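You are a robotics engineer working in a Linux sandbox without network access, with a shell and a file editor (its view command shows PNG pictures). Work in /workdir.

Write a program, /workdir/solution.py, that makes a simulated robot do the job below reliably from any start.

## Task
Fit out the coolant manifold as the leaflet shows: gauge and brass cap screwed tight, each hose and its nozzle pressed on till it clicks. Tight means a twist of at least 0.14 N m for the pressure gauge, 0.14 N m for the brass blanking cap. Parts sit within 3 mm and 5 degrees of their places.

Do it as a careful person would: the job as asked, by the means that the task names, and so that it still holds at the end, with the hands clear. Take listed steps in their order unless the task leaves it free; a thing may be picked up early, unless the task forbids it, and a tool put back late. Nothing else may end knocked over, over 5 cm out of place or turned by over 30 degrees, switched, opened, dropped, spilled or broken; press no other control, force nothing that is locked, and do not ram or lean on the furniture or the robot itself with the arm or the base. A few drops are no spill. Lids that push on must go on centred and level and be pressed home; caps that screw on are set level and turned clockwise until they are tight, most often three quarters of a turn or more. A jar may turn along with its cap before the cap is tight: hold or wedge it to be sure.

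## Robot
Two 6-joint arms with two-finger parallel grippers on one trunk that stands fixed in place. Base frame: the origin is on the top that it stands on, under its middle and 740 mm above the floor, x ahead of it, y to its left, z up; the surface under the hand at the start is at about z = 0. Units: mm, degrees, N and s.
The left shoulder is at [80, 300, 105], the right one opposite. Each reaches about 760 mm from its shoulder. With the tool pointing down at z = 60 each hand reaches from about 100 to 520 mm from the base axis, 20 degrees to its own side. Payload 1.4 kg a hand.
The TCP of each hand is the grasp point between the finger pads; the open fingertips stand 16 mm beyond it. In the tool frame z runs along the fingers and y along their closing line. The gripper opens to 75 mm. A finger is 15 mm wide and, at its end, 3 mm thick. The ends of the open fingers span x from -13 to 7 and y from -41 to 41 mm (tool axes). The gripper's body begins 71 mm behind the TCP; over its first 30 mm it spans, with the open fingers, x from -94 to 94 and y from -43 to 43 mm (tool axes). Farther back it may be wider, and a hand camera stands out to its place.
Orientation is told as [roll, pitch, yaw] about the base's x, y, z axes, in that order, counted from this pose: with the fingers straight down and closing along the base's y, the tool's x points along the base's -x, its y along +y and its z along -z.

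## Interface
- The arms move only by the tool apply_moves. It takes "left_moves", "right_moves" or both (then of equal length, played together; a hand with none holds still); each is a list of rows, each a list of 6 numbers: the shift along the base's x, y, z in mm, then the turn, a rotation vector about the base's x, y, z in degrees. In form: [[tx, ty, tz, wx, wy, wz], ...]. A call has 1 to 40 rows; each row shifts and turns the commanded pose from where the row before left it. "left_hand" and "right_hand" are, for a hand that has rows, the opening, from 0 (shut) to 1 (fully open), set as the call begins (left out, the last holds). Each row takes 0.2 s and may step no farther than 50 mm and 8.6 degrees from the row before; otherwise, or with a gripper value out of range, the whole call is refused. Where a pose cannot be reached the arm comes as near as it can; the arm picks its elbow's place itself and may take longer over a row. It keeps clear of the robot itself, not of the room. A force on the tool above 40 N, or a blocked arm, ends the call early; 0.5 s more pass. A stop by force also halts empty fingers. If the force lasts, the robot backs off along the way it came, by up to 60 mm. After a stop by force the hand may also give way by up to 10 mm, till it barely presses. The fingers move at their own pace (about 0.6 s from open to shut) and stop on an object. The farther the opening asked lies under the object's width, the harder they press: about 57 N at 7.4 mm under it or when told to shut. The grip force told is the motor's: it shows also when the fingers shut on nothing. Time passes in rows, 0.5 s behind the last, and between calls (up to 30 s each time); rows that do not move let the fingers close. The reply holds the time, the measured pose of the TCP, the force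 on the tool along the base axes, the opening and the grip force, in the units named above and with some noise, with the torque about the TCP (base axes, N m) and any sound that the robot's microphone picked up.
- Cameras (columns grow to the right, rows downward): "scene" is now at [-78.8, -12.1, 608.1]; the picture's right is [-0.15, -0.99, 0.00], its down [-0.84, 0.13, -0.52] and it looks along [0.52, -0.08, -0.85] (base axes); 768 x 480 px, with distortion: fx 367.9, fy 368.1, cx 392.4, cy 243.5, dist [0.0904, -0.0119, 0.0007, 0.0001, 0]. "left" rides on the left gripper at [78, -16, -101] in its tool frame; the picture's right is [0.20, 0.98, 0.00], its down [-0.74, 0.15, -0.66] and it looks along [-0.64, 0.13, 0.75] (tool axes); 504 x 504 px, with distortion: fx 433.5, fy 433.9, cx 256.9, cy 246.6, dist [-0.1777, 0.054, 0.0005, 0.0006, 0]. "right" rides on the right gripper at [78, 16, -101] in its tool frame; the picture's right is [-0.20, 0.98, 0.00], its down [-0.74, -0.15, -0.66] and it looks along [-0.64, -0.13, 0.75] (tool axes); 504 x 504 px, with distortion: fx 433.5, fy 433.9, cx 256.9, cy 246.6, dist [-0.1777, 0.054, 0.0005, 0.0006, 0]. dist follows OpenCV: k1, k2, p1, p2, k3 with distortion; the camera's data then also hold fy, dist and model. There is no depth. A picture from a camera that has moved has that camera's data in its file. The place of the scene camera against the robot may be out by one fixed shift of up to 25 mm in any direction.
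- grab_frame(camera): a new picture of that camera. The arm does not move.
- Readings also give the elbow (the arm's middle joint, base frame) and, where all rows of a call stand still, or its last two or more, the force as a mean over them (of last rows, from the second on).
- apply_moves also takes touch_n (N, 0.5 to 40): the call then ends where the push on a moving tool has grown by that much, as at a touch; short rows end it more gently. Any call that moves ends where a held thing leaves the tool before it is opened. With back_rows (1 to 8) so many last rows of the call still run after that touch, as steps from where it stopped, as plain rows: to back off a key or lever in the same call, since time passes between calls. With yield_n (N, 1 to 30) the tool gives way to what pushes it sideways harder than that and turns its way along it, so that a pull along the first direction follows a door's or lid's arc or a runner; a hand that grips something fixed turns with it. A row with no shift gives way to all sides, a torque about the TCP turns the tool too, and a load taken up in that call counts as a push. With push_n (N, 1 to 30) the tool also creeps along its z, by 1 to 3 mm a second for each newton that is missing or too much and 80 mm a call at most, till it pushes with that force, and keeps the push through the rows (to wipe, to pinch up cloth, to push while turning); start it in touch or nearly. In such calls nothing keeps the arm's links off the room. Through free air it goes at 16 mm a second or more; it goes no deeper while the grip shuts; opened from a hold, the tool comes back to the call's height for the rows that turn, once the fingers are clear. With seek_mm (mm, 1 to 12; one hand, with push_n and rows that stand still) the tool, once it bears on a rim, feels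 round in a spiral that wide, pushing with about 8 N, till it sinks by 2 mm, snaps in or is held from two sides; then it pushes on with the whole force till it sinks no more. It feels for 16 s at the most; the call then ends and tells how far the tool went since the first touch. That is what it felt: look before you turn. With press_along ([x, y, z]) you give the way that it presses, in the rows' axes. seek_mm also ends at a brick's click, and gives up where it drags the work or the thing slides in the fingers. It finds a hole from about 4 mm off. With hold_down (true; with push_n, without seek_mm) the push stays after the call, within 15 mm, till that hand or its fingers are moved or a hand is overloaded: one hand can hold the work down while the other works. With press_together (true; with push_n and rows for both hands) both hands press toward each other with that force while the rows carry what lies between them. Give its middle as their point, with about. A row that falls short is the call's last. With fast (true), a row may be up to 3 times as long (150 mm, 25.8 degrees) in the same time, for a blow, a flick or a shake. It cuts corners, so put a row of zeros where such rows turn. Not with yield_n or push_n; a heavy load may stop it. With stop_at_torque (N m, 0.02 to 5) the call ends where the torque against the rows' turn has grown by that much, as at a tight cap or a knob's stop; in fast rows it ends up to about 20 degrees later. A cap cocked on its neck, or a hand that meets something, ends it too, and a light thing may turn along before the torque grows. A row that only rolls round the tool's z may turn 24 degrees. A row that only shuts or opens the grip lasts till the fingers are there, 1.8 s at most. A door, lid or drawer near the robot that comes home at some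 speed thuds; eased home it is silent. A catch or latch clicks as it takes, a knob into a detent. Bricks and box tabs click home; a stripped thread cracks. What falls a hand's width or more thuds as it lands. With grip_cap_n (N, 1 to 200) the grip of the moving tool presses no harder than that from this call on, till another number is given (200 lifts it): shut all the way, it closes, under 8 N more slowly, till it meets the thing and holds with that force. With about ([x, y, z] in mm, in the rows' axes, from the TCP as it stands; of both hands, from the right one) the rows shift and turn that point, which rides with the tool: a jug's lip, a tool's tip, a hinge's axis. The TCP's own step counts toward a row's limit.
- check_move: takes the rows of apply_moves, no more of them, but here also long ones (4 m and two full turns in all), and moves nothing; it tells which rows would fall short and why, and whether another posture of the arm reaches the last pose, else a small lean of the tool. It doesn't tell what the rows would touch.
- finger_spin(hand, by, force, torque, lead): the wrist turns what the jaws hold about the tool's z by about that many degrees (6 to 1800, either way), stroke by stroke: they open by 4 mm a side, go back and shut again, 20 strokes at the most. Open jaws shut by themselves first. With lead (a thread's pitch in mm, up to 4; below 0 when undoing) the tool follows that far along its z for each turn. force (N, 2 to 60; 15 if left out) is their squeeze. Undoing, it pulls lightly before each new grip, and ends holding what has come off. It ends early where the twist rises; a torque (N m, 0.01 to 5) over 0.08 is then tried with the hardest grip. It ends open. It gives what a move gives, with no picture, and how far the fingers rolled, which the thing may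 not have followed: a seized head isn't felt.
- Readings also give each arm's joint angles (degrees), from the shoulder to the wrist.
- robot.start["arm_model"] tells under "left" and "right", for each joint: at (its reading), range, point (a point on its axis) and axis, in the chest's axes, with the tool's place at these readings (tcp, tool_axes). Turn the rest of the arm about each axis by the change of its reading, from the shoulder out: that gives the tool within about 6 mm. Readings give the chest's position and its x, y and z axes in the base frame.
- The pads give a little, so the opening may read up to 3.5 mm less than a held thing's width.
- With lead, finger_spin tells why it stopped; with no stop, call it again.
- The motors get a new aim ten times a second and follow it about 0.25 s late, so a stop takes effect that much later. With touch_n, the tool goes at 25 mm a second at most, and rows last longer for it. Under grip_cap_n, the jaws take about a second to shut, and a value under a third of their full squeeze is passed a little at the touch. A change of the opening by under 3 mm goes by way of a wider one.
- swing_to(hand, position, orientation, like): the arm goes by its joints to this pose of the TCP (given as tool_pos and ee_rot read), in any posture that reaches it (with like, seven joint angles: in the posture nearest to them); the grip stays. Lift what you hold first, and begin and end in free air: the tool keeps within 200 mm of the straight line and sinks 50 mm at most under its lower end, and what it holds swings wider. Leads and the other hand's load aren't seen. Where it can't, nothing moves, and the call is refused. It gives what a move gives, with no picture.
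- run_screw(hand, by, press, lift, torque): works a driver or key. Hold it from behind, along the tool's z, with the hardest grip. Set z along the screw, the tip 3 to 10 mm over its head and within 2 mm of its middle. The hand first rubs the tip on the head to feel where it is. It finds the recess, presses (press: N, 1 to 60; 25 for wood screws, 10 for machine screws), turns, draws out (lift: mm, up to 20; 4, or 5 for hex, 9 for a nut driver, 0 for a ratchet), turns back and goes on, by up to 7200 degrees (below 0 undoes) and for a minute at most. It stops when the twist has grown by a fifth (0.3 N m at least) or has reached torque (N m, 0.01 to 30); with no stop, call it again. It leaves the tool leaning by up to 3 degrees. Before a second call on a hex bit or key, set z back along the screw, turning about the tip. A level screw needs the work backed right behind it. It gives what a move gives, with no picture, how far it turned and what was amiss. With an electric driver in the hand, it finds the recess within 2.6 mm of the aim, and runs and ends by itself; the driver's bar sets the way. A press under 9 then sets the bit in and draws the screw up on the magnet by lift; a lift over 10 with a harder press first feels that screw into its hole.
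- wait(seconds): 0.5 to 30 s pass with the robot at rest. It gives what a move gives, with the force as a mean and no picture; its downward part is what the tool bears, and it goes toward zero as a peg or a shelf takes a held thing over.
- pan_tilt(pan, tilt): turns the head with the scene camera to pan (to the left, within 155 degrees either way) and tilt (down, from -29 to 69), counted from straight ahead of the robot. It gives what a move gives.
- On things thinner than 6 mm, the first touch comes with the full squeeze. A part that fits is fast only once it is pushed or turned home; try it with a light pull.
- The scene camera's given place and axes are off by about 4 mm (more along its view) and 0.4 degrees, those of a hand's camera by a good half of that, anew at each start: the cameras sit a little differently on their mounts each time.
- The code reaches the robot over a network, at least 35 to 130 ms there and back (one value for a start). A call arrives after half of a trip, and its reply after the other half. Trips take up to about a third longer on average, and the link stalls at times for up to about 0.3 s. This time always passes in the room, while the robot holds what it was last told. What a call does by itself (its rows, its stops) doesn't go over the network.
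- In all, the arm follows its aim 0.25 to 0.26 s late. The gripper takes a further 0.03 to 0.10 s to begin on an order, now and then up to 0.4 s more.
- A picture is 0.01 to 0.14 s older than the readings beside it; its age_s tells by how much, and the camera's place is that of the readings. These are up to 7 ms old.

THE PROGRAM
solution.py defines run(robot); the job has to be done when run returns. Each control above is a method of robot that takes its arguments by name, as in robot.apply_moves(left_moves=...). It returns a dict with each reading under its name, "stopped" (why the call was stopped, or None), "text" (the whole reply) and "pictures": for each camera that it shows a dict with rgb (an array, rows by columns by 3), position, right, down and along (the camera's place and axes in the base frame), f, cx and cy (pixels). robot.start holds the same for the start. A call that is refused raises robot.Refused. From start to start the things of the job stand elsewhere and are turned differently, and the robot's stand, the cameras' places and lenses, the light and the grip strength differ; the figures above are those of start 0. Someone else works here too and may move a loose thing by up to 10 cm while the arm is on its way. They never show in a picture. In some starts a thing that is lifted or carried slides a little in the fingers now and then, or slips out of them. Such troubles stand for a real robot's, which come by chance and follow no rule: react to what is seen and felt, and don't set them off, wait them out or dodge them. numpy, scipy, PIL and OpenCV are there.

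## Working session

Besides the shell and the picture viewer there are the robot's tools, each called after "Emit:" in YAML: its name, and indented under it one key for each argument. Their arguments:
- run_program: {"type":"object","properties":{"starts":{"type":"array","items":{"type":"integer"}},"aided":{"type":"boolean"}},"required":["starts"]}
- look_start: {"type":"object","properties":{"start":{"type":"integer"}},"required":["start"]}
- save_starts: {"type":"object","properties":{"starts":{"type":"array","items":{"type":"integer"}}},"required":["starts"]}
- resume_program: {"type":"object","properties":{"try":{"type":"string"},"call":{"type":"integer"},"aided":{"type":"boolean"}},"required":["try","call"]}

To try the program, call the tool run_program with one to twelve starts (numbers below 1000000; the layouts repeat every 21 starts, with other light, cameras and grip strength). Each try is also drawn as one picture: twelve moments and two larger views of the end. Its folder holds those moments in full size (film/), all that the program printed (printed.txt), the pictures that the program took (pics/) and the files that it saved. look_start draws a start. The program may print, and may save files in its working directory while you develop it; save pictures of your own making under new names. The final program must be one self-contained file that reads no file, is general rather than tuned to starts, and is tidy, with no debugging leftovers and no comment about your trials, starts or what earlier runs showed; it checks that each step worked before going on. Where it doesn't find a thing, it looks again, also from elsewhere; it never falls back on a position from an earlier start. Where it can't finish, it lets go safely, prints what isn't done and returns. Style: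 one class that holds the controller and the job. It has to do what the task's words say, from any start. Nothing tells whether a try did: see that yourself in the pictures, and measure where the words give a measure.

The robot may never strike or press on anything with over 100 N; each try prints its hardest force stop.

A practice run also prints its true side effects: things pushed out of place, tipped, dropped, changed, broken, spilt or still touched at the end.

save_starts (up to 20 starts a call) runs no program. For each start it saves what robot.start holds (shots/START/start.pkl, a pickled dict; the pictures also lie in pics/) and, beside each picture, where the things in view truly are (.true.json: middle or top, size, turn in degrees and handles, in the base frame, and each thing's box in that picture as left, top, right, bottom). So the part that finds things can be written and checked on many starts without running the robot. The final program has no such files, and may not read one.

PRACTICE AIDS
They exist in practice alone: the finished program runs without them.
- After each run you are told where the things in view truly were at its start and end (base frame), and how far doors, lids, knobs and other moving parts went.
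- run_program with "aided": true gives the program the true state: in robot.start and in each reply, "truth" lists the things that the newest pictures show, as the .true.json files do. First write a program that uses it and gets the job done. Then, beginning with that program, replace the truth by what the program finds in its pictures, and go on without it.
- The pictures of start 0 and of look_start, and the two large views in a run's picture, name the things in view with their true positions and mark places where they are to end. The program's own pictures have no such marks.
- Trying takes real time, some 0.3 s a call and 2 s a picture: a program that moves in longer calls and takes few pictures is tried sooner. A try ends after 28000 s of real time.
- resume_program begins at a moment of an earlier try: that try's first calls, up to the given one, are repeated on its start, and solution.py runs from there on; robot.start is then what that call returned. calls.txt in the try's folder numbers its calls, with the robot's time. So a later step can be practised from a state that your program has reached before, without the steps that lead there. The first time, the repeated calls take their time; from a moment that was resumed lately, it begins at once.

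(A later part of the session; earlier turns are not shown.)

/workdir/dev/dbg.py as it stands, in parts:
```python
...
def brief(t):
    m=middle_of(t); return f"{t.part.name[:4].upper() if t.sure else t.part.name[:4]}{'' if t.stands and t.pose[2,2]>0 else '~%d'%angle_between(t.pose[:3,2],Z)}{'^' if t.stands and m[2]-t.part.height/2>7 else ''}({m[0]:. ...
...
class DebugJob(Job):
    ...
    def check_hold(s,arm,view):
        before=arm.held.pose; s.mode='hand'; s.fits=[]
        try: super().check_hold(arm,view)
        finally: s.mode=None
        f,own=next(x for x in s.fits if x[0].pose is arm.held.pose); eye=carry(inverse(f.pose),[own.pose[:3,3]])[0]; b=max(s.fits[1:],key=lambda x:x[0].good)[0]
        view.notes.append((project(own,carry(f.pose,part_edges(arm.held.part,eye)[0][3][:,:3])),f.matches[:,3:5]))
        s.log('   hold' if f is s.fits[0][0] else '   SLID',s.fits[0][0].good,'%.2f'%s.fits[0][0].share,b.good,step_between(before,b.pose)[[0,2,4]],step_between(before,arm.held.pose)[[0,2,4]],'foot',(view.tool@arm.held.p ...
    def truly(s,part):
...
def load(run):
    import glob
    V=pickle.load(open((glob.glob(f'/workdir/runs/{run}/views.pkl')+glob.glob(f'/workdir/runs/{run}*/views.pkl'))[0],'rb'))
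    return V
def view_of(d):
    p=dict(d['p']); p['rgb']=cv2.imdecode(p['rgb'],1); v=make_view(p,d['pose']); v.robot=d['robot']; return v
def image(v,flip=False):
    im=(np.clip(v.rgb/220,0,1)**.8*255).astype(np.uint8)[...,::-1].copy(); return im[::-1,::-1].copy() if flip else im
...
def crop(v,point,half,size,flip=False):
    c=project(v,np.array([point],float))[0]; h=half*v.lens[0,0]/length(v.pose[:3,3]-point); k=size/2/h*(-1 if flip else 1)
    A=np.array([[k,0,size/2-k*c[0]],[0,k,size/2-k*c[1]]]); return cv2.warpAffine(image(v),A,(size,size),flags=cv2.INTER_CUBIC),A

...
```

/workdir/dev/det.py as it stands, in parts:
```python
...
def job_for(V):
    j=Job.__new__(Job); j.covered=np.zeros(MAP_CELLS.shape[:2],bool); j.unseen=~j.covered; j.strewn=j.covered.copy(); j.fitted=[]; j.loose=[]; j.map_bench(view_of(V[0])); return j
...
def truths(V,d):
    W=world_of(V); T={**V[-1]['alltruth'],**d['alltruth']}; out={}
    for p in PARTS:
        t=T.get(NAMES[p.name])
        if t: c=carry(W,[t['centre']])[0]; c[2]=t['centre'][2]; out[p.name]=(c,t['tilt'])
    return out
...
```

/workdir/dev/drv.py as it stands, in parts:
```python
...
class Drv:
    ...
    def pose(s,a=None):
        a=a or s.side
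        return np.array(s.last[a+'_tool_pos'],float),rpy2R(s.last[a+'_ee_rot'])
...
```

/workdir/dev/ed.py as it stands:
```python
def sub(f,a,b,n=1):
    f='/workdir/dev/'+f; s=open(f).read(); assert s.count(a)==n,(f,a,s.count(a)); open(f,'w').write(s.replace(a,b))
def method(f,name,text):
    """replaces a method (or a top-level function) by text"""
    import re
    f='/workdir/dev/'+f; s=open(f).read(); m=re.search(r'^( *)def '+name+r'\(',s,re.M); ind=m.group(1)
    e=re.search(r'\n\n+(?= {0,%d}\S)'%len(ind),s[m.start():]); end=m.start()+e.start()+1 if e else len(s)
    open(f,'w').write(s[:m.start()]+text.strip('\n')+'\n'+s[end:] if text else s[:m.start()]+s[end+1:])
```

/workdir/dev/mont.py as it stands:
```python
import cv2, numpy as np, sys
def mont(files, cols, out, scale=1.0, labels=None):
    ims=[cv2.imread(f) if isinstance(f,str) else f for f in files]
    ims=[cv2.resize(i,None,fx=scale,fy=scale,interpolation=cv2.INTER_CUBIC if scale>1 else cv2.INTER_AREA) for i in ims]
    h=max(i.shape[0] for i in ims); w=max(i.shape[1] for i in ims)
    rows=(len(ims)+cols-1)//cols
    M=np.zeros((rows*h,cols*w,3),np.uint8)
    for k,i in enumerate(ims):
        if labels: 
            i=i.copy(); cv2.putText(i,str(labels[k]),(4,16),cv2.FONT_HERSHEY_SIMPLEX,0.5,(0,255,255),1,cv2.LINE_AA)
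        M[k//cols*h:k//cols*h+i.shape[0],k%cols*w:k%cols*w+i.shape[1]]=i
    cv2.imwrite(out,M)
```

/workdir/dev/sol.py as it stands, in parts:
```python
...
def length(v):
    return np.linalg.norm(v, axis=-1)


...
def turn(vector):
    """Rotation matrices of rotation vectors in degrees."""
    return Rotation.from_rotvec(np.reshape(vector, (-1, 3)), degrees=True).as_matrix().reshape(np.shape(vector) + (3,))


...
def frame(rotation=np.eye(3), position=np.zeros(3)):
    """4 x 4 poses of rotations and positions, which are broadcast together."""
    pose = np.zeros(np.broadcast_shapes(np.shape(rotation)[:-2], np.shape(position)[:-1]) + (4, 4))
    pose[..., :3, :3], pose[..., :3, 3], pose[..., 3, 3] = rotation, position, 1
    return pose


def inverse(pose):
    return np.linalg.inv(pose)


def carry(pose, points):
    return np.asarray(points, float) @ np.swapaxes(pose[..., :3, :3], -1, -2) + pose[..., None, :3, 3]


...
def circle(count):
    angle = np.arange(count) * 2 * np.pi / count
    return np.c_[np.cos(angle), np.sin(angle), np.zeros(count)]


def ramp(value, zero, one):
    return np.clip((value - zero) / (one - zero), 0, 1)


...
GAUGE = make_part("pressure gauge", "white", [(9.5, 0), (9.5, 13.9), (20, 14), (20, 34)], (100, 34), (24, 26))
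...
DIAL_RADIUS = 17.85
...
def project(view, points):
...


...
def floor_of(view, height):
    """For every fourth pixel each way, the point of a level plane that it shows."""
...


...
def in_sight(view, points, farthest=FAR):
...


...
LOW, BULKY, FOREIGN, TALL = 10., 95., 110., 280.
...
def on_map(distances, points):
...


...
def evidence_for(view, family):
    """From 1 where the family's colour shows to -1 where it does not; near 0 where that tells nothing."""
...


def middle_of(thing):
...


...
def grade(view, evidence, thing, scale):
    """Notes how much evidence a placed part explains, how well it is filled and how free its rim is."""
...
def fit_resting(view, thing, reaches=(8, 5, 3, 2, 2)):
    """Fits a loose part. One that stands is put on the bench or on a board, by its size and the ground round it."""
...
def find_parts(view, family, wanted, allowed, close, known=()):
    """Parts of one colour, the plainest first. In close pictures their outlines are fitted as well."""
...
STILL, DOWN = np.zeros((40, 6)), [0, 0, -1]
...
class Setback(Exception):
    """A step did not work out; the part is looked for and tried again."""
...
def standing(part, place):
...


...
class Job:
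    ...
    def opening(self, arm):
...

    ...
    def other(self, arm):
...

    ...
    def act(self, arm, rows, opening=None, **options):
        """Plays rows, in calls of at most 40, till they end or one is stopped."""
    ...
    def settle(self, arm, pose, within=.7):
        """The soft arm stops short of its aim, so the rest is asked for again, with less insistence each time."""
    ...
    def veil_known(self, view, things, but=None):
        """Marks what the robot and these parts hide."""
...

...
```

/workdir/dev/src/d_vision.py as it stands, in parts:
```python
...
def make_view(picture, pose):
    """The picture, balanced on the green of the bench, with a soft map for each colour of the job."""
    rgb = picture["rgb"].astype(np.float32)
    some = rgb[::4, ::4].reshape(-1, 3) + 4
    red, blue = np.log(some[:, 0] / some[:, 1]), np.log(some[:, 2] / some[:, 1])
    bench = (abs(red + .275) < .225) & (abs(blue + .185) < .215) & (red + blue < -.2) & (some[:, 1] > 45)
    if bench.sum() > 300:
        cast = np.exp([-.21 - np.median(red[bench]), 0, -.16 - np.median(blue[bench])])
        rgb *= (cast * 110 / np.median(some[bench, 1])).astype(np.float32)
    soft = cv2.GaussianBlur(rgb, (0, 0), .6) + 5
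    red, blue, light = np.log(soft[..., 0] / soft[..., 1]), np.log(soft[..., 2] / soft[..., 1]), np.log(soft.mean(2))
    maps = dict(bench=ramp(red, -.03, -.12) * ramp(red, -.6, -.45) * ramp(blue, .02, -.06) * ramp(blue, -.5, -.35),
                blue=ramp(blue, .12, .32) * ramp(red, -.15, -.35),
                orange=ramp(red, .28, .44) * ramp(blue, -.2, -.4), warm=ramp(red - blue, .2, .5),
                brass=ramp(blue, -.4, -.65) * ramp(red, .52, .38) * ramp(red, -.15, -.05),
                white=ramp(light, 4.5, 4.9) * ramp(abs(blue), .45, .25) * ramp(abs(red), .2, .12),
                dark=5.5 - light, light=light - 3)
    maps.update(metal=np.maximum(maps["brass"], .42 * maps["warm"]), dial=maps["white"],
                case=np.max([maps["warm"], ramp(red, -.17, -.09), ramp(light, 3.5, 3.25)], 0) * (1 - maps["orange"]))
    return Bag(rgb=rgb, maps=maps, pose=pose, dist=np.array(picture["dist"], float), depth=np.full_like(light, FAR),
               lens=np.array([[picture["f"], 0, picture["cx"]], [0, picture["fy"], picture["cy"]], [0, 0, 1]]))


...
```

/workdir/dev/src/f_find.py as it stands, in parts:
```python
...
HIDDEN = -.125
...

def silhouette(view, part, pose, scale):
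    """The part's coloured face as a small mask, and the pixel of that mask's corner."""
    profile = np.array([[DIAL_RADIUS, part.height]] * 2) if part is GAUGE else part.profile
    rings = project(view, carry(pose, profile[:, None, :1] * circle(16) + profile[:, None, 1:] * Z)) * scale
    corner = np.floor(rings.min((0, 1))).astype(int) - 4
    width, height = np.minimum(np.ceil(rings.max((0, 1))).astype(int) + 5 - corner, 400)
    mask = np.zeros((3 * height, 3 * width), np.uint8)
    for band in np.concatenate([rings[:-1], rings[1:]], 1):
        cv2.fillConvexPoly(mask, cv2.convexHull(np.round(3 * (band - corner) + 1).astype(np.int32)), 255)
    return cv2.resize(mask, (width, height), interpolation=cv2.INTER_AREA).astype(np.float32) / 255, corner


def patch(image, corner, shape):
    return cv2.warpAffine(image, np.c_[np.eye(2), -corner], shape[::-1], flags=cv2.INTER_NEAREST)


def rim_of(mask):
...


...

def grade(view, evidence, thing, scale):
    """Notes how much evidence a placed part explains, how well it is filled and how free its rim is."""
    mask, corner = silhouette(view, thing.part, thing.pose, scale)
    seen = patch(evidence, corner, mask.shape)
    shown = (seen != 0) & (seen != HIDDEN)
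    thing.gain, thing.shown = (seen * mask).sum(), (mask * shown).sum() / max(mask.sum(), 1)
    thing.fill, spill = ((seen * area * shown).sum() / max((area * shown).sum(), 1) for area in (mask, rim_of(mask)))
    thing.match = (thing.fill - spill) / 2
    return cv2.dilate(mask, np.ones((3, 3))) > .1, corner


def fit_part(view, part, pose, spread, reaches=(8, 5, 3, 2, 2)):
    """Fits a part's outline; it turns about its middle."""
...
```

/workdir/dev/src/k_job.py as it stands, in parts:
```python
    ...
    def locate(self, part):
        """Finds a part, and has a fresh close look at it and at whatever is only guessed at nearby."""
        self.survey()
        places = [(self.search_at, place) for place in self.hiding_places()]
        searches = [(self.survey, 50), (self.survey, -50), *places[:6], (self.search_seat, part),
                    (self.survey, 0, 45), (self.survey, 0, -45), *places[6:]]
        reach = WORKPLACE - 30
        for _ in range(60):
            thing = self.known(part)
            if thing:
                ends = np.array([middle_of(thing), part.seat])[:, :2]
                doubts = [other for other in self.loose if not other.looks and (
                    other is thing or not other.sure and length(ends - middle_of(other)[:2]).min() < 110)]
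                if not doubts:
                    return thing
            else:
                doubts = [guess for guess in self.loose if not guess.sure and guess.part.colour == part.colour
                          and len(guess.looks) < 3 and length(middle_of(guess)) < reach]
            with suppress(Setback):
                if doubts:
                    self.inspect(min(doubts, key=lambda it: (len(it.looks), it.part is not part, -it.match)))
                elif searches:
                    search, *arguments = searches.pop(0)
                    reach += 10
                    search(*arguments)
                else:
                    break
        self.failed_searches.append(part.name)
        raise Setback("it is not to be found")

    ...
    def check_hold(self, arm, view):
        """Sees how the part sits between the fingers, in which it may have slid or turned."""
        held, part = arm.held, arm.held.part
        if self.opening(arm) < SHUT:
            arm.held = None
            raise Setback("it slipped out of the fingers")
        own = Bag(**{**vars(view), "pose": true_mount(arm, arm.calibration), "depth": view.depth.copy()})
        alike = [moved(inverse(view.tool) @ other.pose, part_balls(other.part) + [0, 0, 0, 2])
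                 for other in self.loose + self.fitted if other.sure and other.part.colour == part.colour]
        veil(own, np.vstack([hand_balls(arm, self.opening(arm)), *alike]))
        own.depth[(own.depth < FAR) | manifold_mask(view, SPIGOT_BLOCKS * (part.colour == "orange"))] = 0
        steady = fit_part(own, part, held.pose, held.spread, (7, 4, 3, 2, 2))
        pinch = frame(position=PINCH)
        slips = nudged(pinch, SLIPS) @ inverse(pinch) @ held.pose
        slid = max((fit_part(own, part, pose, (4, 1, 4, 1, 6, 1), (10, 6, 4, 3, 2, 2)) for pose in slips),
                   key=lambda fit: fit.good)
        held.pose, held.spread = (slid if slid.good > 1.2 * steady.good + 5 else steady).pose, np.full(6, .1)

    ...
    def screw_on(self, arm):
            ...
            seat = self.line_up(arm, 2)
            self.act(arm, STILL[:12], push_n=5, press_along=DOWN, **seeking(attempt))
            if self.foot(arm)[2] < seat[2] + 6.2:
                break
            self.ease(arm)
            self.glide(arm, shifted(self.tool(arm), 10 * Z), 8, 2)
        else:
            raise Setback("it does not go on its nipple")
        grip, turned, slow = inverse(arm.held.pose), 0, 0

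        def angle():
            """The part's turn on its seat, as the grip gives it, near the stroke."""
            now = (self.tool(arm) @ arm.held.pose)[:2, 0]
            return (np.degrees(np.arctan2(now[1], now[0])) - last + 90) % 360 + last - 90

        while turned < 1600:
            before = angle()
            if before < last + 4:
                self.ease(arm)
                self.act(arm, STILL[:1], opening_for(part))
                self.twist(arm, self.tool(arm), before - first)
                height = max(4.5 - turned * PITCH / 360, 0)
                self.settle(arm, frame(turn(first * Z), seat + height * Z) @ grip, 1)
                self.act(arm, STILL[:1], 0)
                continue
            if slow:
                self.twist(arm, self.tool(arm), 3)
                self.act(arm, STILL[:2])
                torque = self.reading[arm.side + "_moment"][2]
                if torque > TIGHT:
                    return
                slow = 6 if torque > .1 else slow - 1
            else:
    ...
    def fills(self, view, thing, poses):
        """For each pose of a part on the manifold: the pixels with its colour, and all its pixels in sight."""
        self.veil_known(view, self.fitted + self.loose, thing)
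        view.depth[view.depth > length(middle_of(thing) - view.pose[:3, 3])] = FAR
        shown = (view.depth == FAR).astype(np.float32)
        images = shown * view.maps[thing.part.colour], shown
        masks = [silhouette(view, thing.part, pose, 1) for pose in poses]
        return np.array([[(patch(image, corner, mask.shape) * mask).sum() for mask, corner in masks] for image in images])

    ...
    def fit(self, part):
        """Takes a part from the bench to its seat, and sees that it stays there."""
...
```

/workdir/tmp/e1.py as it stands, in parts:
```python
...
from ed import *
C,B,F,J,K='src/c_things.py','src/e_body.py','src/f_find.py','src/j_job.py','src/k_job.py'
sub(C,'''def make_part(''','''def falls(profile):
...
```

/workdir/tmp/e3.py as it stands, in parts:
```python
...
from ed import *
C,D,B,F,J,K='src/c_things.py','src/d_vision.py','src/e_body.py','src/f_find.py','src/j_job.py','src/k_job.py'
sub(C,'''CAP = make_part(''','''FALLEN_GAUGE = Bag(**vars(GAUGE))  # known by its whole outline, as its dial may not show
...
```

View /workdir/tmp/m.png

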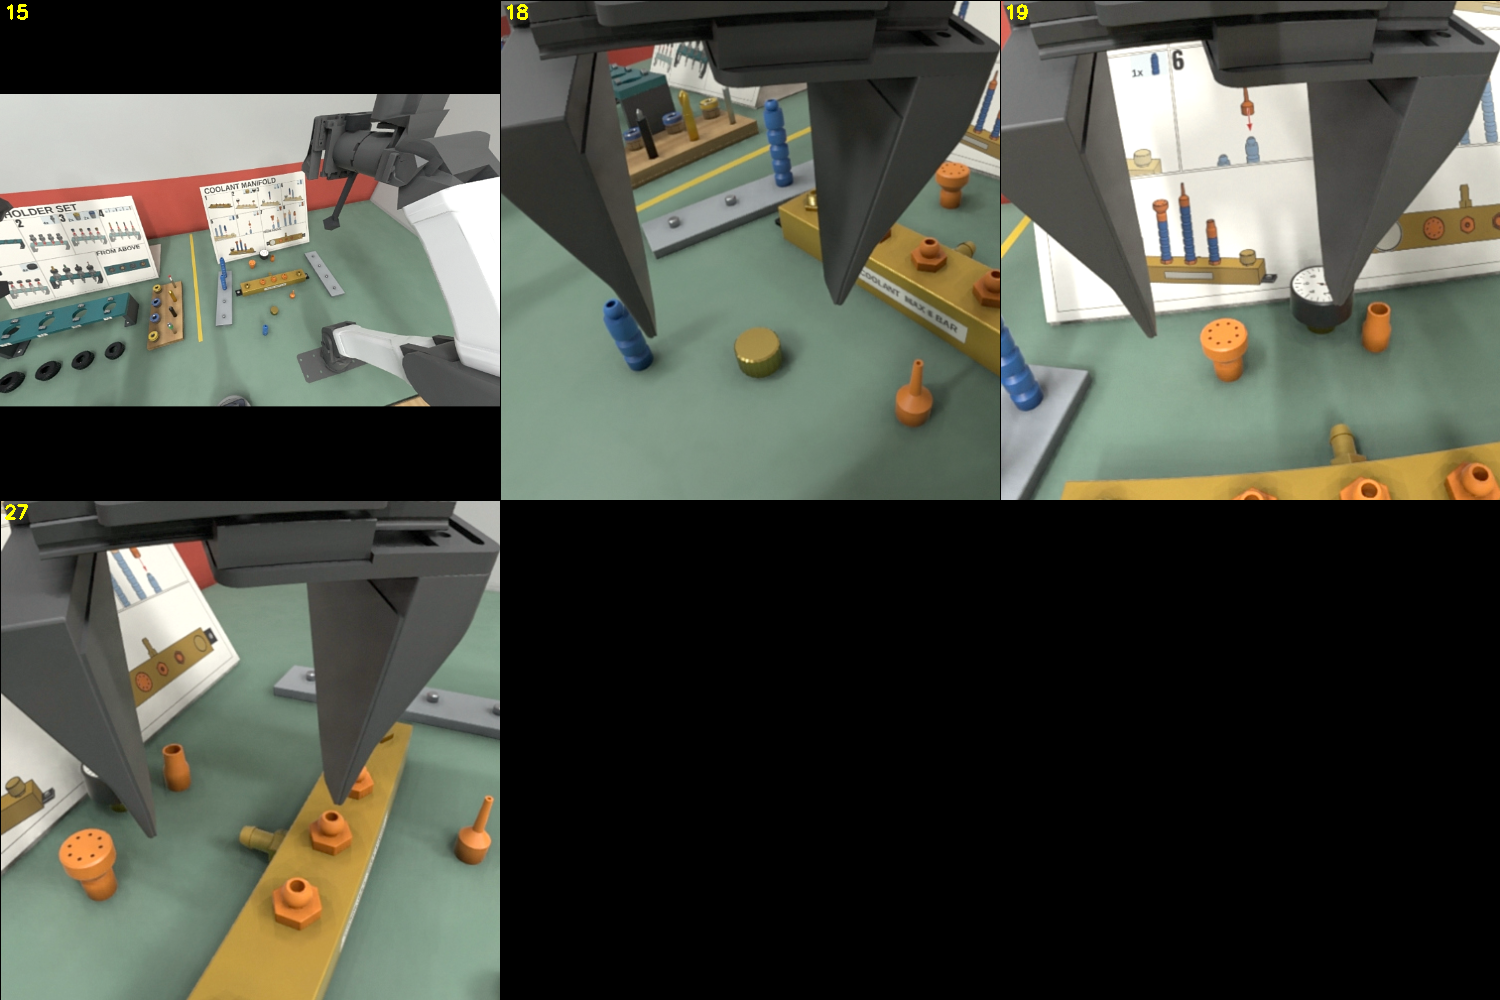

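```bash
cd /workdir; for k in "341 view 103" "461 view 142" "677 view 193"; do grep -A9 "^$k" runs/037_start45/log.txt | grep -v "^  [0-9]" | cut -c1-330; echo; done; cd dev; cat det.py | head -30; python3 vw.py 037_start45 103 104 142 143 193 194 -full
```

```text
341 view 103 right - 
   found pres(62,-216|0.8) PRES(136,-9|1.6) WIDE(114,-39|1.9) SHOW(102,52|1.8)
   loose NEED(-67,-48|1.9) BRAS(-104,32|1.8) SHOR(-162,84|1.8) LONG^(82,169|1.8) MEDI^(29,179|1.8) WIDE(114,-39|1.9) SHOW(102,52|1.8) PRES(136,-9|1.6)
344 view 104 right - 
   found pres(66,-167|1.3) bras~24(186,51|1.1) WIDE(114,-36|1.8) SHOW(102,55|1.9)
   loose NEED(-67,-48|1.9) BRAS(-104,32|1.8) SHOR(-162,84|1.8) LONG^(82,169|1.8) MEDI^(29,179|1.8) SHOW(102,55|1.9) WIDE(114,-36|1.8) pres(66,-167|1.3)
347 view 105 right - 
   found WIDE(114,-38|1.8)

461 view 142 right placed [-1.1 -0.8  0.1  0.   0.  -0.1]
   found PRES(136,-6|1.6) bras^(182,35|1.1) NEED(-69,-48|1.8) SHOW(103,54|1.9) need~99(119,-45|1.8)
   loose BRAS(-105,34|1.6) SHOR(-162,86|1.5) LONG^(81,169|1.6) MEDI^(29,178|1.8) WIDE(115,-39|1.8) SHOW(103,54|1.9) NEED(-69,-48|1.8) PRES(136,-6|1.6)
464 view 143 right - 
   found pres~46(65,-155|1.2) WIDE(114,-38|1.9) SHOW(103,53|1.9)
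   loose BRAS(-105,34|1.6) SHOR(-162,86|1.5) LONG^(81,169|1.6) MEDI^(29,178|1.8) NEED(-69,-48|1.8) SHOW(103,53|1.9) WIDE(114,-38|1.9) pres~46(65,-155|1.2)
467 view 144 right placed [-1.1  0.3  0.1  0.1  0.   0.1]
   found wide~98(-1,-109|0.8)

677 view 193 right - 
   found pres~50(38,116|1.0) PRES(136,-9|1.5) pres~30(65,93|1.0) SHOW(103,54|1.8) WIDE(114,-39|1.9) medi(89,192|1.3)
   loose SHOR(-161,86|1.9) MEDI^(29,179|1.8) NEED(-68,-48|1.8) LONG^(82,169|1.9) WIDE(114,-39|1.9) SHOW(103,54|1.8) PRES(136,-9|1.5)
TRULY shower nozzle ('true', [443.0, -166.0, 16.0], 0, -111.0)
DIRECT SHOW(103,54|1.8) 13 cost 3.1 lean 45 h 28 0.9s
==== LOCATE wide nozzle
STATE st677.pkl call 677
680 scene 194
   found need(-68,-47|0.6) show(101,55|0.8) wide(114,-35|0.7) shor(-164,85|0.7) medi(36,179|0.7) long(83,169|0.8)

from dbg import *
from mont import mont
def job_for(V):
    j=Job.__new__(Job); j.covered=np.zeros(MAP_CELLS.shape[:2],bool); j.unseen=~j.covered; j.strewn=j.covered.copy(); j.fitted=[]; j.loose=[]; j.map_bench(view_of(V[0])); return j
def world_of(V):
    if 'W' not in V[0]:
        F=job_for(V).parts_in(view_of(V[0]),False); W=V[-1]['toworld']; B=np.array([middle_of(t) for t in F])
        A=carry(W,[t['centre'] for t in V[0]['truth'] if t['name'] in NAMES.values()])
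        for _ in range(3):
            D=B[None]-A[:,None]; D=D[np.arange(len(A)),length(D).argmin(1)]; s=np.median(D,0)*[1,1,0]; A+=s; W=shifted(W,s)
        V[0]['W']=W
    return V[0]['W']
def truths(V,d):
    W=world_of(V); T={**V[-1]['alltruth'],**d['alltruth']}; out={}
    for p in PARTS:
        t=T.get(NAMES[p.name])
        if t: c=carry(W,[t['centre']])[0]; c[2]=t['centre'][2]; out[p.name]=(c,t['tilt'])
    return out
def desc(t): return f"{t.part.name[:5]}{'' if t.stands else '~%d'%angle_between(t.pose[:3,2],Z)}{'^' if t.stands and t.pose[2,3]>5 else ''}"
if __name__=='__main__':
  for r in DATA:
    V=load(r); j=job_for(V); t0=time.time(); F=j.parts_in(view_of(V[0]),False); tr=truths(V,V[0]); s=''; used=set()
    for n,(c,tilt) in tr.items():
        near=[(length(middle_of(t)-c),i) for i,t in enumerate(F) if t.part.colour==next(p for p in PARTS if p.name==n).colour]
        d,i=min(near,default=(99,0))
        if d>28: s+=f' MISS:{n[:5]}'; continue
        used.add(i); t=F[i]; s+=f" {desc(t)}{'' if t.part.name==n else '!='+n[:5]}:{t.match:.1f}"+(f'({d:.0f})' if d>17 else '')
    print(r[9:],'%.1fs'%(time.time()-t0),s,'|',' '.join(f'{desc(t)}:{t.match:.1f}{middle_of(t)[:2].round()}' for i,t in enumerate(F) if i not in used))
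```

View /workdir/tmp/m.png

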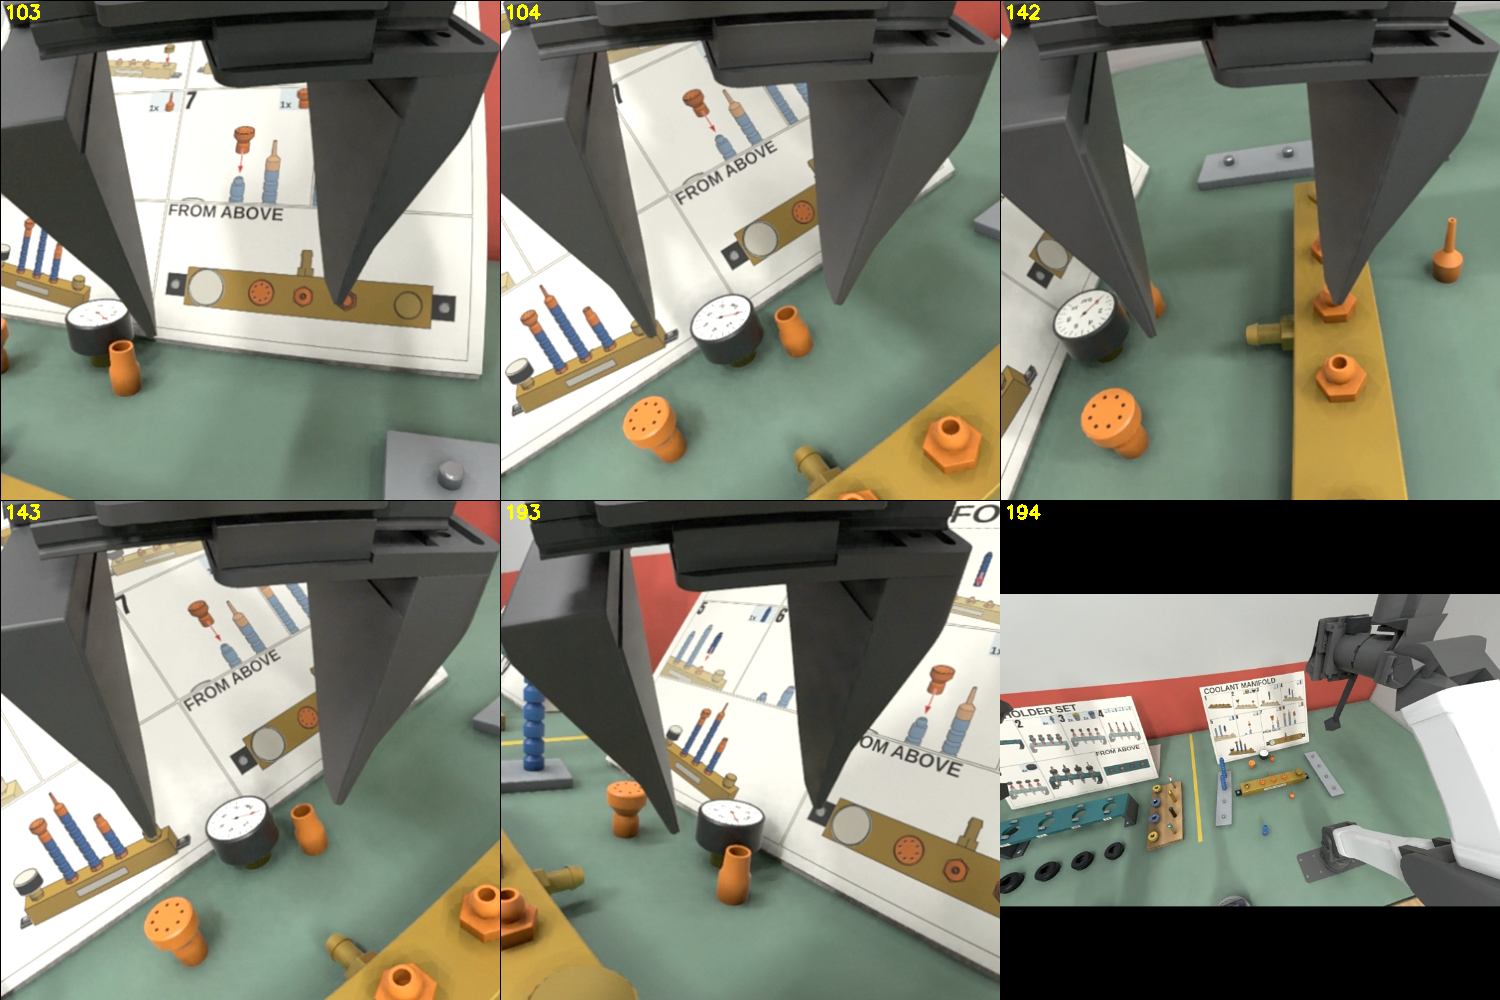

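```bash
cd /workdir/dev; cat > t50.py <<'E'
from det import *
V=load('037_start45'); j=job_for(V)
ims=[]
for k in (15,19,104,143,142):
    v=view_of(V[k]); close=k!=15
    j.veil_known(v,[]); floor=floor_of(v,15); room=np.min([on_map(j.clutter[h],floor) for h in (BULKY,TALL)],0)
    allowed=(room>-8)
    t=standing(GAUGE,np.array([136,-8,0.])); sc=.5 if close else 1
    ev=cv2.resize(evidence_for(v,'dial'),None,fx=sc,fy=sc,interpolation=cv2.INTER_AREA)
    if close: fit_resting(v,t)
    grade(v,ev,t,sc); print(k,'share',getattr(t,'share',0),'match',t.match,'fill',t.fill,'shown',t.shown,t.pose[:3,3])
    for name,a in (('allowed',allowed),('all',allowed|True),('-40',room>-40)):
        print('   ',name,[brief(x) for x in find_parts(v,'dial',[GAUGE],a,close)])
    im=image(v); m=cv2.resize(allowed.astype(np.uint8),im.shape[1::-1],interpolation=0)>0; im[~m]//=2
    e=((evidence_for(v,'dial')+1)*127).astype(np.uint8)[...,None].repeat(3,2)
    c=project(v,np.array([[136,-8,30.]]))[0]; s=4 if not close else 1.5; A=np.array([[s,0,150-s*c[0]],[0,s,150-s*c[1]]])
    ims.append(np.vstack([cv2.warpAffine(x,A,(300,300)) for x in (im,e)]))
cv2.imwrite('/workdir/tmp/m.png',np.hstack(ims))
E
python3 t50.py
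```

```text
15 share 0 match 0.3671825 fill 0.93896484 shown 1.0 [136.  -8.   0.]
    allowed []
    all []
    -40 []
19 share 0.96875 match 0.52776 fill 0.7944337 shown 0.6656715 [136.5  -7.   -0.3]
    allowed []
    all []
    -40 []
104 share 1.0 match 0.47358486 fill 0.9782891 shown 1.0 [134.6  -5.8  -0.2]
    allowed []
    all ['pres(66,-167|1.3)']
    -40 []
143 share 1.0 match 0.44906545 fill 0.9845633 shown 1.0 [135.1  -7.5  -0.1]
    allowed []
    all ['pres~58(67,-167|1.0)']
    -40 []
142 share 1.0 match 0.64331913 fill 0.9536197 shown 1.0 [135.7  -5.6   0.1]
    allowed ['PRES(136,-6|1.6)', 'pres~89(168,-225|1.3)']
    all ['PRES(136,-6|1.6)', 'pres~62(-270,-627|0.9)']
    -40 ['PRES(136,-6|1.6)', 'pres~62(-270,-627|0.9)']
```

View /workdir/tmp/m.png

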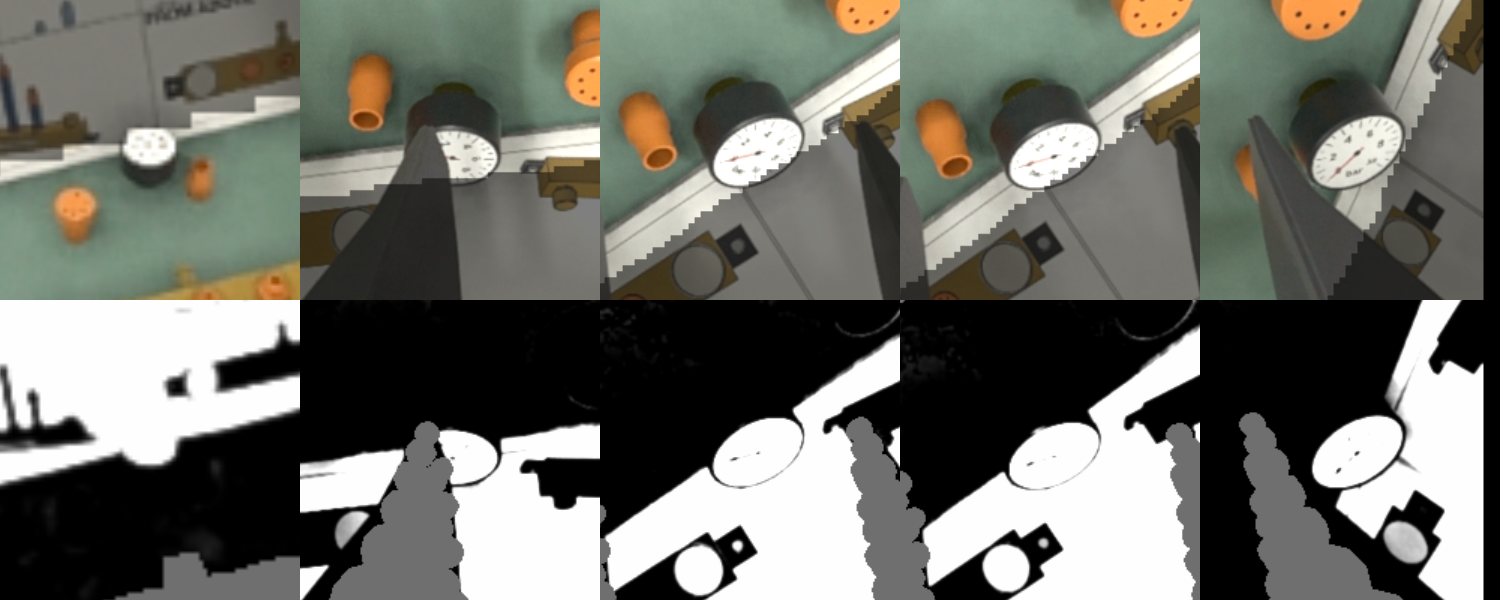

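```bash
cd /workdir/dev; cp -r src ../tmp/src_037; cp sol.py ../tmp/sol_037.py; cat > t51.py <<'E'
"""gauge finder over stored views: true hits (score/match) and false guesses"""
from det import *
import glob
runs=[r.split('/')[-2] for p in sys.argv[1:] for r in sorted(glob.glob(f'/workdir/runs/{p}*/views.pkl'))]
tot=np.zeros(5,int)
for r in runs:
    V=load(r); j=job_for(V); out=[]; 
    for k,d in enumerate(V[:(9 if '037_start45' not in r else 200)]):
        if '037_start45' in r and k not in (0,15,17,19,27,103,104,142,143,193): continue
        v=view_of(d); close=d['kind']!='scene'; T=truths(V,d).get(GAUGE.name)
        if T is None: continue
        c=T[0]; j.veil_known(v,[]); vis=in_sight(v,c+17*Z+15*circle(4),400 if close else 2000).all()
        floor=floor_of(v,15); room=np.min([on_map(j.clutter[h],floor) for h in (BULKY,TALL)],0)
        allowed=(room>-8)&(length(floor-v.pose[:3,3])<(420 if close else 1100))
        F=find_parts(v,'dial',[GAUGE],allowed,close)
        hit=[t for t in F if length((middle_of(t)-c)[:2])<20]; false=[t for t in F if all(t is not h for h in hit)]
        tot+=[vis,vis and bool(hit),vis and bool(hit) and hit[0].sure,len(false),sum(t.sure for t in false)]
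        if vis or F: out.append(f"{k}{'c' if close else 's'}:"+(('%.2f/%.2f'%(hit[0].score,hit[0].match)+'~'*(not hit[0].stands)+'!'*hit[0].sure) if hit else 'MISS' if vis else '')+'+%d'%len(false)*bool(false))
    print(r,*out,flush=True)
print('visible hit sure false falsesure',tot)
E
time python3 t51.py 034 037_start45 031
```

```text
Traceback (most recent call last):
  File "/workdir/dev/t51.py", line 18, in <module>
    if vis or F: out.append(f"{k}{'c' if close else 's'}:"+(('%.2f/%.2f'%(hit[0].score,hit[0].match)+'~'*(not hit[0].stands)+'!'*hit[0].sure) if hit else 'MISS' if vis else '')+'+%d'%len(false)*bool(false))
                                                                                                                             ~~~^~~~~~~~~~~~
TypeError: can't multiply sequence by non-int of type 'numpy.bool'

real	0m2.312s
user	0m2.312s
sys	0m0.148s
```

```bash
cd /workdir/dev; sed -i "s/'!'\*hit\[0\].sure/'!'*bool(hit[0].sure)/; s/tot+=\[vis,vis and bool(hit),vis and bool(hit) and hit\[0\].sure,len(false),sum(t.sure for t in false)\]/tot+=np.array([vis,vis and bool(hit),vis and bool(hit) and hit[0].sure,len(false),sum(t.sure for t in false)],int)/" t51.py; time python3 t51.py 034 037_start45 031
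```

```text
034_start21 0s:0.87/0.87 2c:+1 4c:+2 5c:1.93/0.93 6c:1.82/0.82! 7s:0.88/0.88 8c:1.87/0.87!+2
034_start23 0s:0.82/0.82 1c:1.72/0.85+2 3c:1.81/0.81!+1 4c:MISS+2 7s:0.81/0.81 8c:1.85/0.85!
034_start24 0s:0.89/0.89 1c:1.94/0.94! 4c:+1 7s:0.89/0.89 8c:1.86/0.86!+1
034_start27 0s:0.73/0.73 2c:1.68/0.83!+1 4c:+2 5c:MISS 7s:0.73/0.73 8c:1.85/0.85!+1
034_start28 0s:0.81/0.81 1c:1.80/0.87+1 3c:+1 4c:+1 6c:+1 7s:0.81/0.81 8c:1.81/0.81!
034_start29 0s:0.84/0.84 1c:1.70/0.70 2c:1.85/0.85!+1 3c:1.85/0.85! 5c:1.86/0.86!+1 6c:+1 7s:0.84/0.84 8c:1.83/0.83!
034_start30 0s:0.83/0.83 1c:1.87/0.87 3c:1.81/0.81! 4c:1.96/0.96 5c:1.75/0.75! 6c:1.79/0.79+2 7c:1.78/0.78+2 8s:0.83/0.83
034_start31 0s:0.86/0.86 1c:1.82/0.82!+1 2c:+1 3c:1.72/0.72! 4c:1.84/0.84!+1 5c:1.85/0.85! 6c:1.76/0.76! 7s:0.86/0.86 8c:1.87/0.87!
034_start38 0s:0.83/0.83 2c:1.69/0.69+1 5c:1.88/0.88+2 6c:1.82/0.82! 7s:0.78/0.78 8c:1.86/0.86!
037_start45 0s:0.91/0.91 15s:MISS 17s:MISS 27c:+1 103c:MISS+1 104c:MISS+1 142c:1.64/0.64! 143c:MISS+1 193c:1.53/0.56!+1
031_start0 0s:0.80/0.80 2c:+1 3c:1.78/0.78!+1 4c:+2 6c:+1 7s:0.80/0.80 8c:1.85/0.85!
031_start19 0s:0.86/0.86 1c:1.83/0.83 2c:1.86/0.86! 3c:MISS 4c:1.38/0.56~+1 5c:1.84/0.84!+1 6c:+1 7s:0.86/0.86 8c:1.86/0.86!
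visible hit sure false falsesure [59 51 27 46  0]
real	1m2.601s
user	1m1.995s
sys	0m0.483s
```

```bash
cd /workdir/dev; cat > t52.py <<'E'
from det import *
import glob
runs=[r.split('/')[-2] for p in ('034','037','031','030') for r in sorted(glob.glob(f'/workdir/runs/{p}*/views.pkl'))][:24]
ims=[]
for r in runs:
    V=load(r); col=[]
    for k in (0,8):
        d=V[k]; v=view_of(d); c=truths(V,d).get(GAUGE.name)[0]
        im,A=crop(v,c,32,76,k>0); L=v.maps['light']+3
        b=ramp(L,4.45,4.1)*(1-v.maps['bench'])
        col+=[im,cv2.warpAffine((b*255).astype(np.uint8),A,(76,76))[...,None].repeat(3,2),cv2.warpAffine((ramp(L,4.3,4.0)*255).astype(np.uint8),A,(76,76))[...,None].repeat(3,2)]
    ims.append(np.vstack(col))
cv2.imwrite('/workdir/tmp/m.png',cv2.resize(np.vstack([np.hstack(ims[:12]),np.hstack(ims[12:24])]),None,fx=1.4,fy=1.4))
E
python3 t52.py
```

```text
(no output)
```

View /workdir/tmp/m.png

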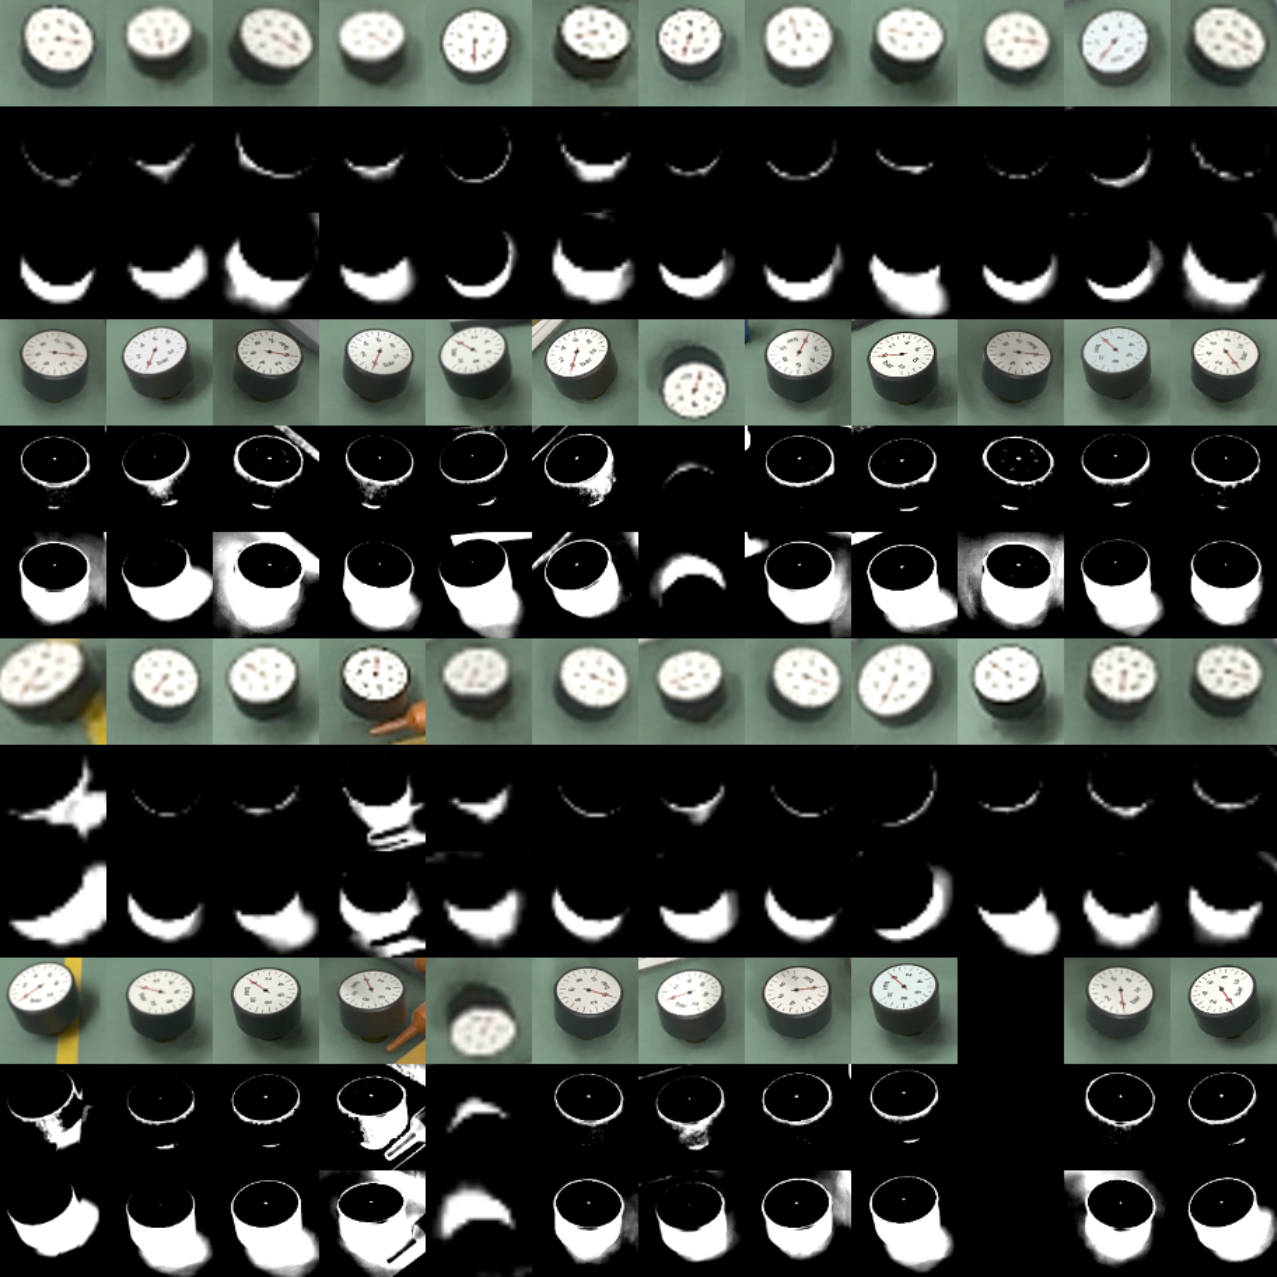

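```bash
cd /workdir/dev; cat > /tmp/e.py <<'E'
from ed import *
sub('src/d_vision.py','dial=maps["white"],','dial=maps["white"] + .38 * ramp(light, 4.1, 4.45),')
method('src/f_find.py','silhouette','''
def silhouette(view, part, pose, scale):
    """The part as a small mask, and the pixel of that mask's corner. The gauge's dark case counts against its dial."""
    profile = np.vstack([part.profile[2:], [[DIAL_RADIUS, part.height]]]) if part is GAUGE else part.profile
    rings = project(view, carry(pose, profile[:, None, :1] * circle(16) + profile[:, None, 1:] * Z)) * scale
    corner = np.floor(rings.min((0, 1))).astype(int) - 4
    width, height = np.minimum(np.ceil(rings.max((0, 1))).astype(int) + 5 - corner, 400)
    mask, rings = np.zeros((3 * height, 3 * width), np.float32), np.round(3 * (rings - corner) + 1).astype(np.int32)
    for band in np.concatenate([rings[:-1], rings[1:]], 1):
        cv2.fillConvexPoly(mask, cv2.convexHull(band), -1 if part is GAUGE else 1)
    if part is GAUGE:
        cv2.fillConvexPoly(mask, rings[-1], 1)
    return cv2.resize(mask, (width, height), interpolation=cv2.INTER_AREA), corner
''')
method('src/f_find.py','grade','''
def grade(view, evidence, thing, scale):
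    """Notes how much evidence a placed part explains, how well it is filled and how free its rim is."""
    mask, corner = silhouette(view, thing.part, thing.pose, scale)
    face, rim = mask.clip(0), (-mask).clip(0) if thing.part is GAUGE else rim_of(mask)
    seen = patch(evidence, corner, mask.shape)
    shown = (seen != 0) & (seen != HIDDEN)
    thing.gain, thing.shown = (seen * mask).sum(), (face * shown).sum() / max(face.sum(), 1)
    thing.fill, spill = ((seen * area * shown).sum() / max((area * shown).sum(), 1) for area in (face, rim))
    thing.match = (thing.fill - spill) / 2
    return cv2.dilate(face, np.ones((3, 3))) > .1, corner
''')
sub('src/k_job.py','(patch(image, corner, mask.shape) * mask).sum()','(patch(image, corner, mask.shape) * mask.clip(0)).sum()')
sub('src/k_job.py','''        held.pose, held.spread = (slid if slid.good > 1.2 * steady.good + 5 else steady).pose, np.full(6, .1)''',
'''        fits = steady, fit_part(own, part, steady.pose, (.6, .4, .6, .4, 1.5, .4), (7, 4, 3, 2, 2)), slid
        held.pose = next(fit.pose for fit in fits if 1.2 * fit.good + 5 >= max(other.good for other in fits))
        held.spread = np.full(6, .1)''')
sub('src/k_job.py','''                self.settle(arm, frame(turn(first * Z), seat + height * Z) @ grip, 1)
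                self.act(arm, STILL[:1], 0)
''','''                with suppress(Setback):
                    self.settle(arm, frame(turn(first * Z), seat + height * Z) @ grip, 1)
                self.act(arm, STILL[:1], 0)
                if abs(self.opening(arm) - width) > 3:
                    arm.held = None
                    raise Setback("it has come off its nipple")
''')
sub('src/k_job.py','grip, turned, slow = inverse(arm.held.pose), 0, 0','grip, width, turned, slow = inverse(arm.held.pose), self.opening(arm), 0, 0')
sub('dbg.py',"b=max(s.fits[1:],key=lambda x:x[0].good)[0]","b=max(s.fits[1:-1],key=lambda x:x[0].good)[0]")
sub('dbg.py',"else '   SLID',s.fits[0][0].good,'%.2f'%s.fits[0][0].share,b.good","else '   EASED' if f is s.fits[-1][0] else '   SLID',s.fits[0][0].good,'%.2f'%s.fits[0][0].share,s.fits[-1][0].good,b.good")
E
python3 - < /tmp/e.py; sh build.sh; time python3 t51.py 034 037_start45 031; grep -h "_hand': 0.0}" ../runs/03[4-7]*/log.txt | grep " up " | sed 's/.* o //' | awk '{printf "%d\n",$1+.5}' | sort -n | uniq -c | tr '\n' ' '
```

```text
034_start21 0s:0.71/0.71 1c:+3 2c:+2 5c:1.26/0.66~ 6c:1.88/0.88!+1 7s:0.71/0.71 8c:1.93/0.93!+2
034_start23 0s:0.81/0.81+2 1c:1.75/0.89+4 2c:+2 3c:1.91/0.91!+2 4c:MISS+1 5c:+1 7s:0.81/0.81+2 8c:1.89/0.89!+2
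034_start24 0s:0.84/0.84+1 1c:1.96/0.96!+2 2c:+3 4c:+3 5c:+2 6c:+2 7s:0.84/0.84+2 8c:1.95/0.95!+3
034_start27 0s:0.80/0.80 1c:+3 2c:1.72/0.87!+4 3c:+3 4c:+1 5c:1.69/0.91+1 6c:+4 7s:0.80/0.80 8c:1.90/0.90!+2
034_start28 0s:0.69/0.69 1c:1.88/0.88~ 2c:+1 3c:+3 4c:+3 5c:+1 6c:+2 7s:0.69/0.69+1 8c:1.89/0.89!+5
034_start29 0s:0.83/0.83+1 1c:1.88/0.88+3 2c:1.90/0.90!+2 3c:1.89/0.89!+1 4c:+2 5c:1.94/0.94!+5 6c:+1 7s:0.83/0.83+1 8c:1.91/0.91!+4
034_start30 0s:0.77/0.77 1c:1.61/0.61+7 2c:+2 3c:1.91/0.91! 4c:1.93/0.93 5c:1.81/0.81!+1 6c:1.94/0.94 7c:1.87/0.87+2 8s:0.77/0.77
034_start31 0s:0.74/0.74+1 1c:1.81/0.81!+4 2c:+1 3c:1.72/0.72!+4 4c:1.95/0.95!+1 5c:1.91/0.91!+5 6c:1.81/0.81! 7s:0.75/0.75+1 8c:1.91/0.91!+1
034_start38 0s:0.81/0.81+1 1c:+2 2c:1.82/0.82+3 3c:+3 4c:1.95/0.95+3 5c:1.89/0.89+1 6c:1.92/0.92!+1 7s:0.81/0.81+1 8c:1.93/0.93!+4
037_start45 0s:0.83/0.83 15s:0.84/0.84 17s:0.84/0.84 19c:1.62/0.83~+6 27c:+7 103c:1.85/0.86!+3 104c:1.85/0.85!+2 142c:1.90/0.90!+5 143c:1.85/0.85!+1 193c:1.84/0.86!+3
031_start0 0s:0.75/0.75+1 1c:+3 2c:+2 3c:1.82/0.82!+3 4c:+2 5c:+4 6c:+1 7s:0.75/0.75+1 8c:1.92/0.92!+3
031_start19 0s:0.83/0.83+1 1c:1.88/0.88+4 2c:1.89/0.89!+1 3c:1.55/0.90+1 4c:1.43/0.60+2 5c:1.88/0.88!+2 6c:1.64/0.92!+1 7s:0.83/0.83+1 8c:1.89/0.89!+3
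visible hit sure false falsesure [ 60  59  31 208   0]
     72 0       1 1       1 13       6 24     210 25      17 38     172 39 
real	1m21.707s
user	1m21.215s
sys	0m0.558s
```

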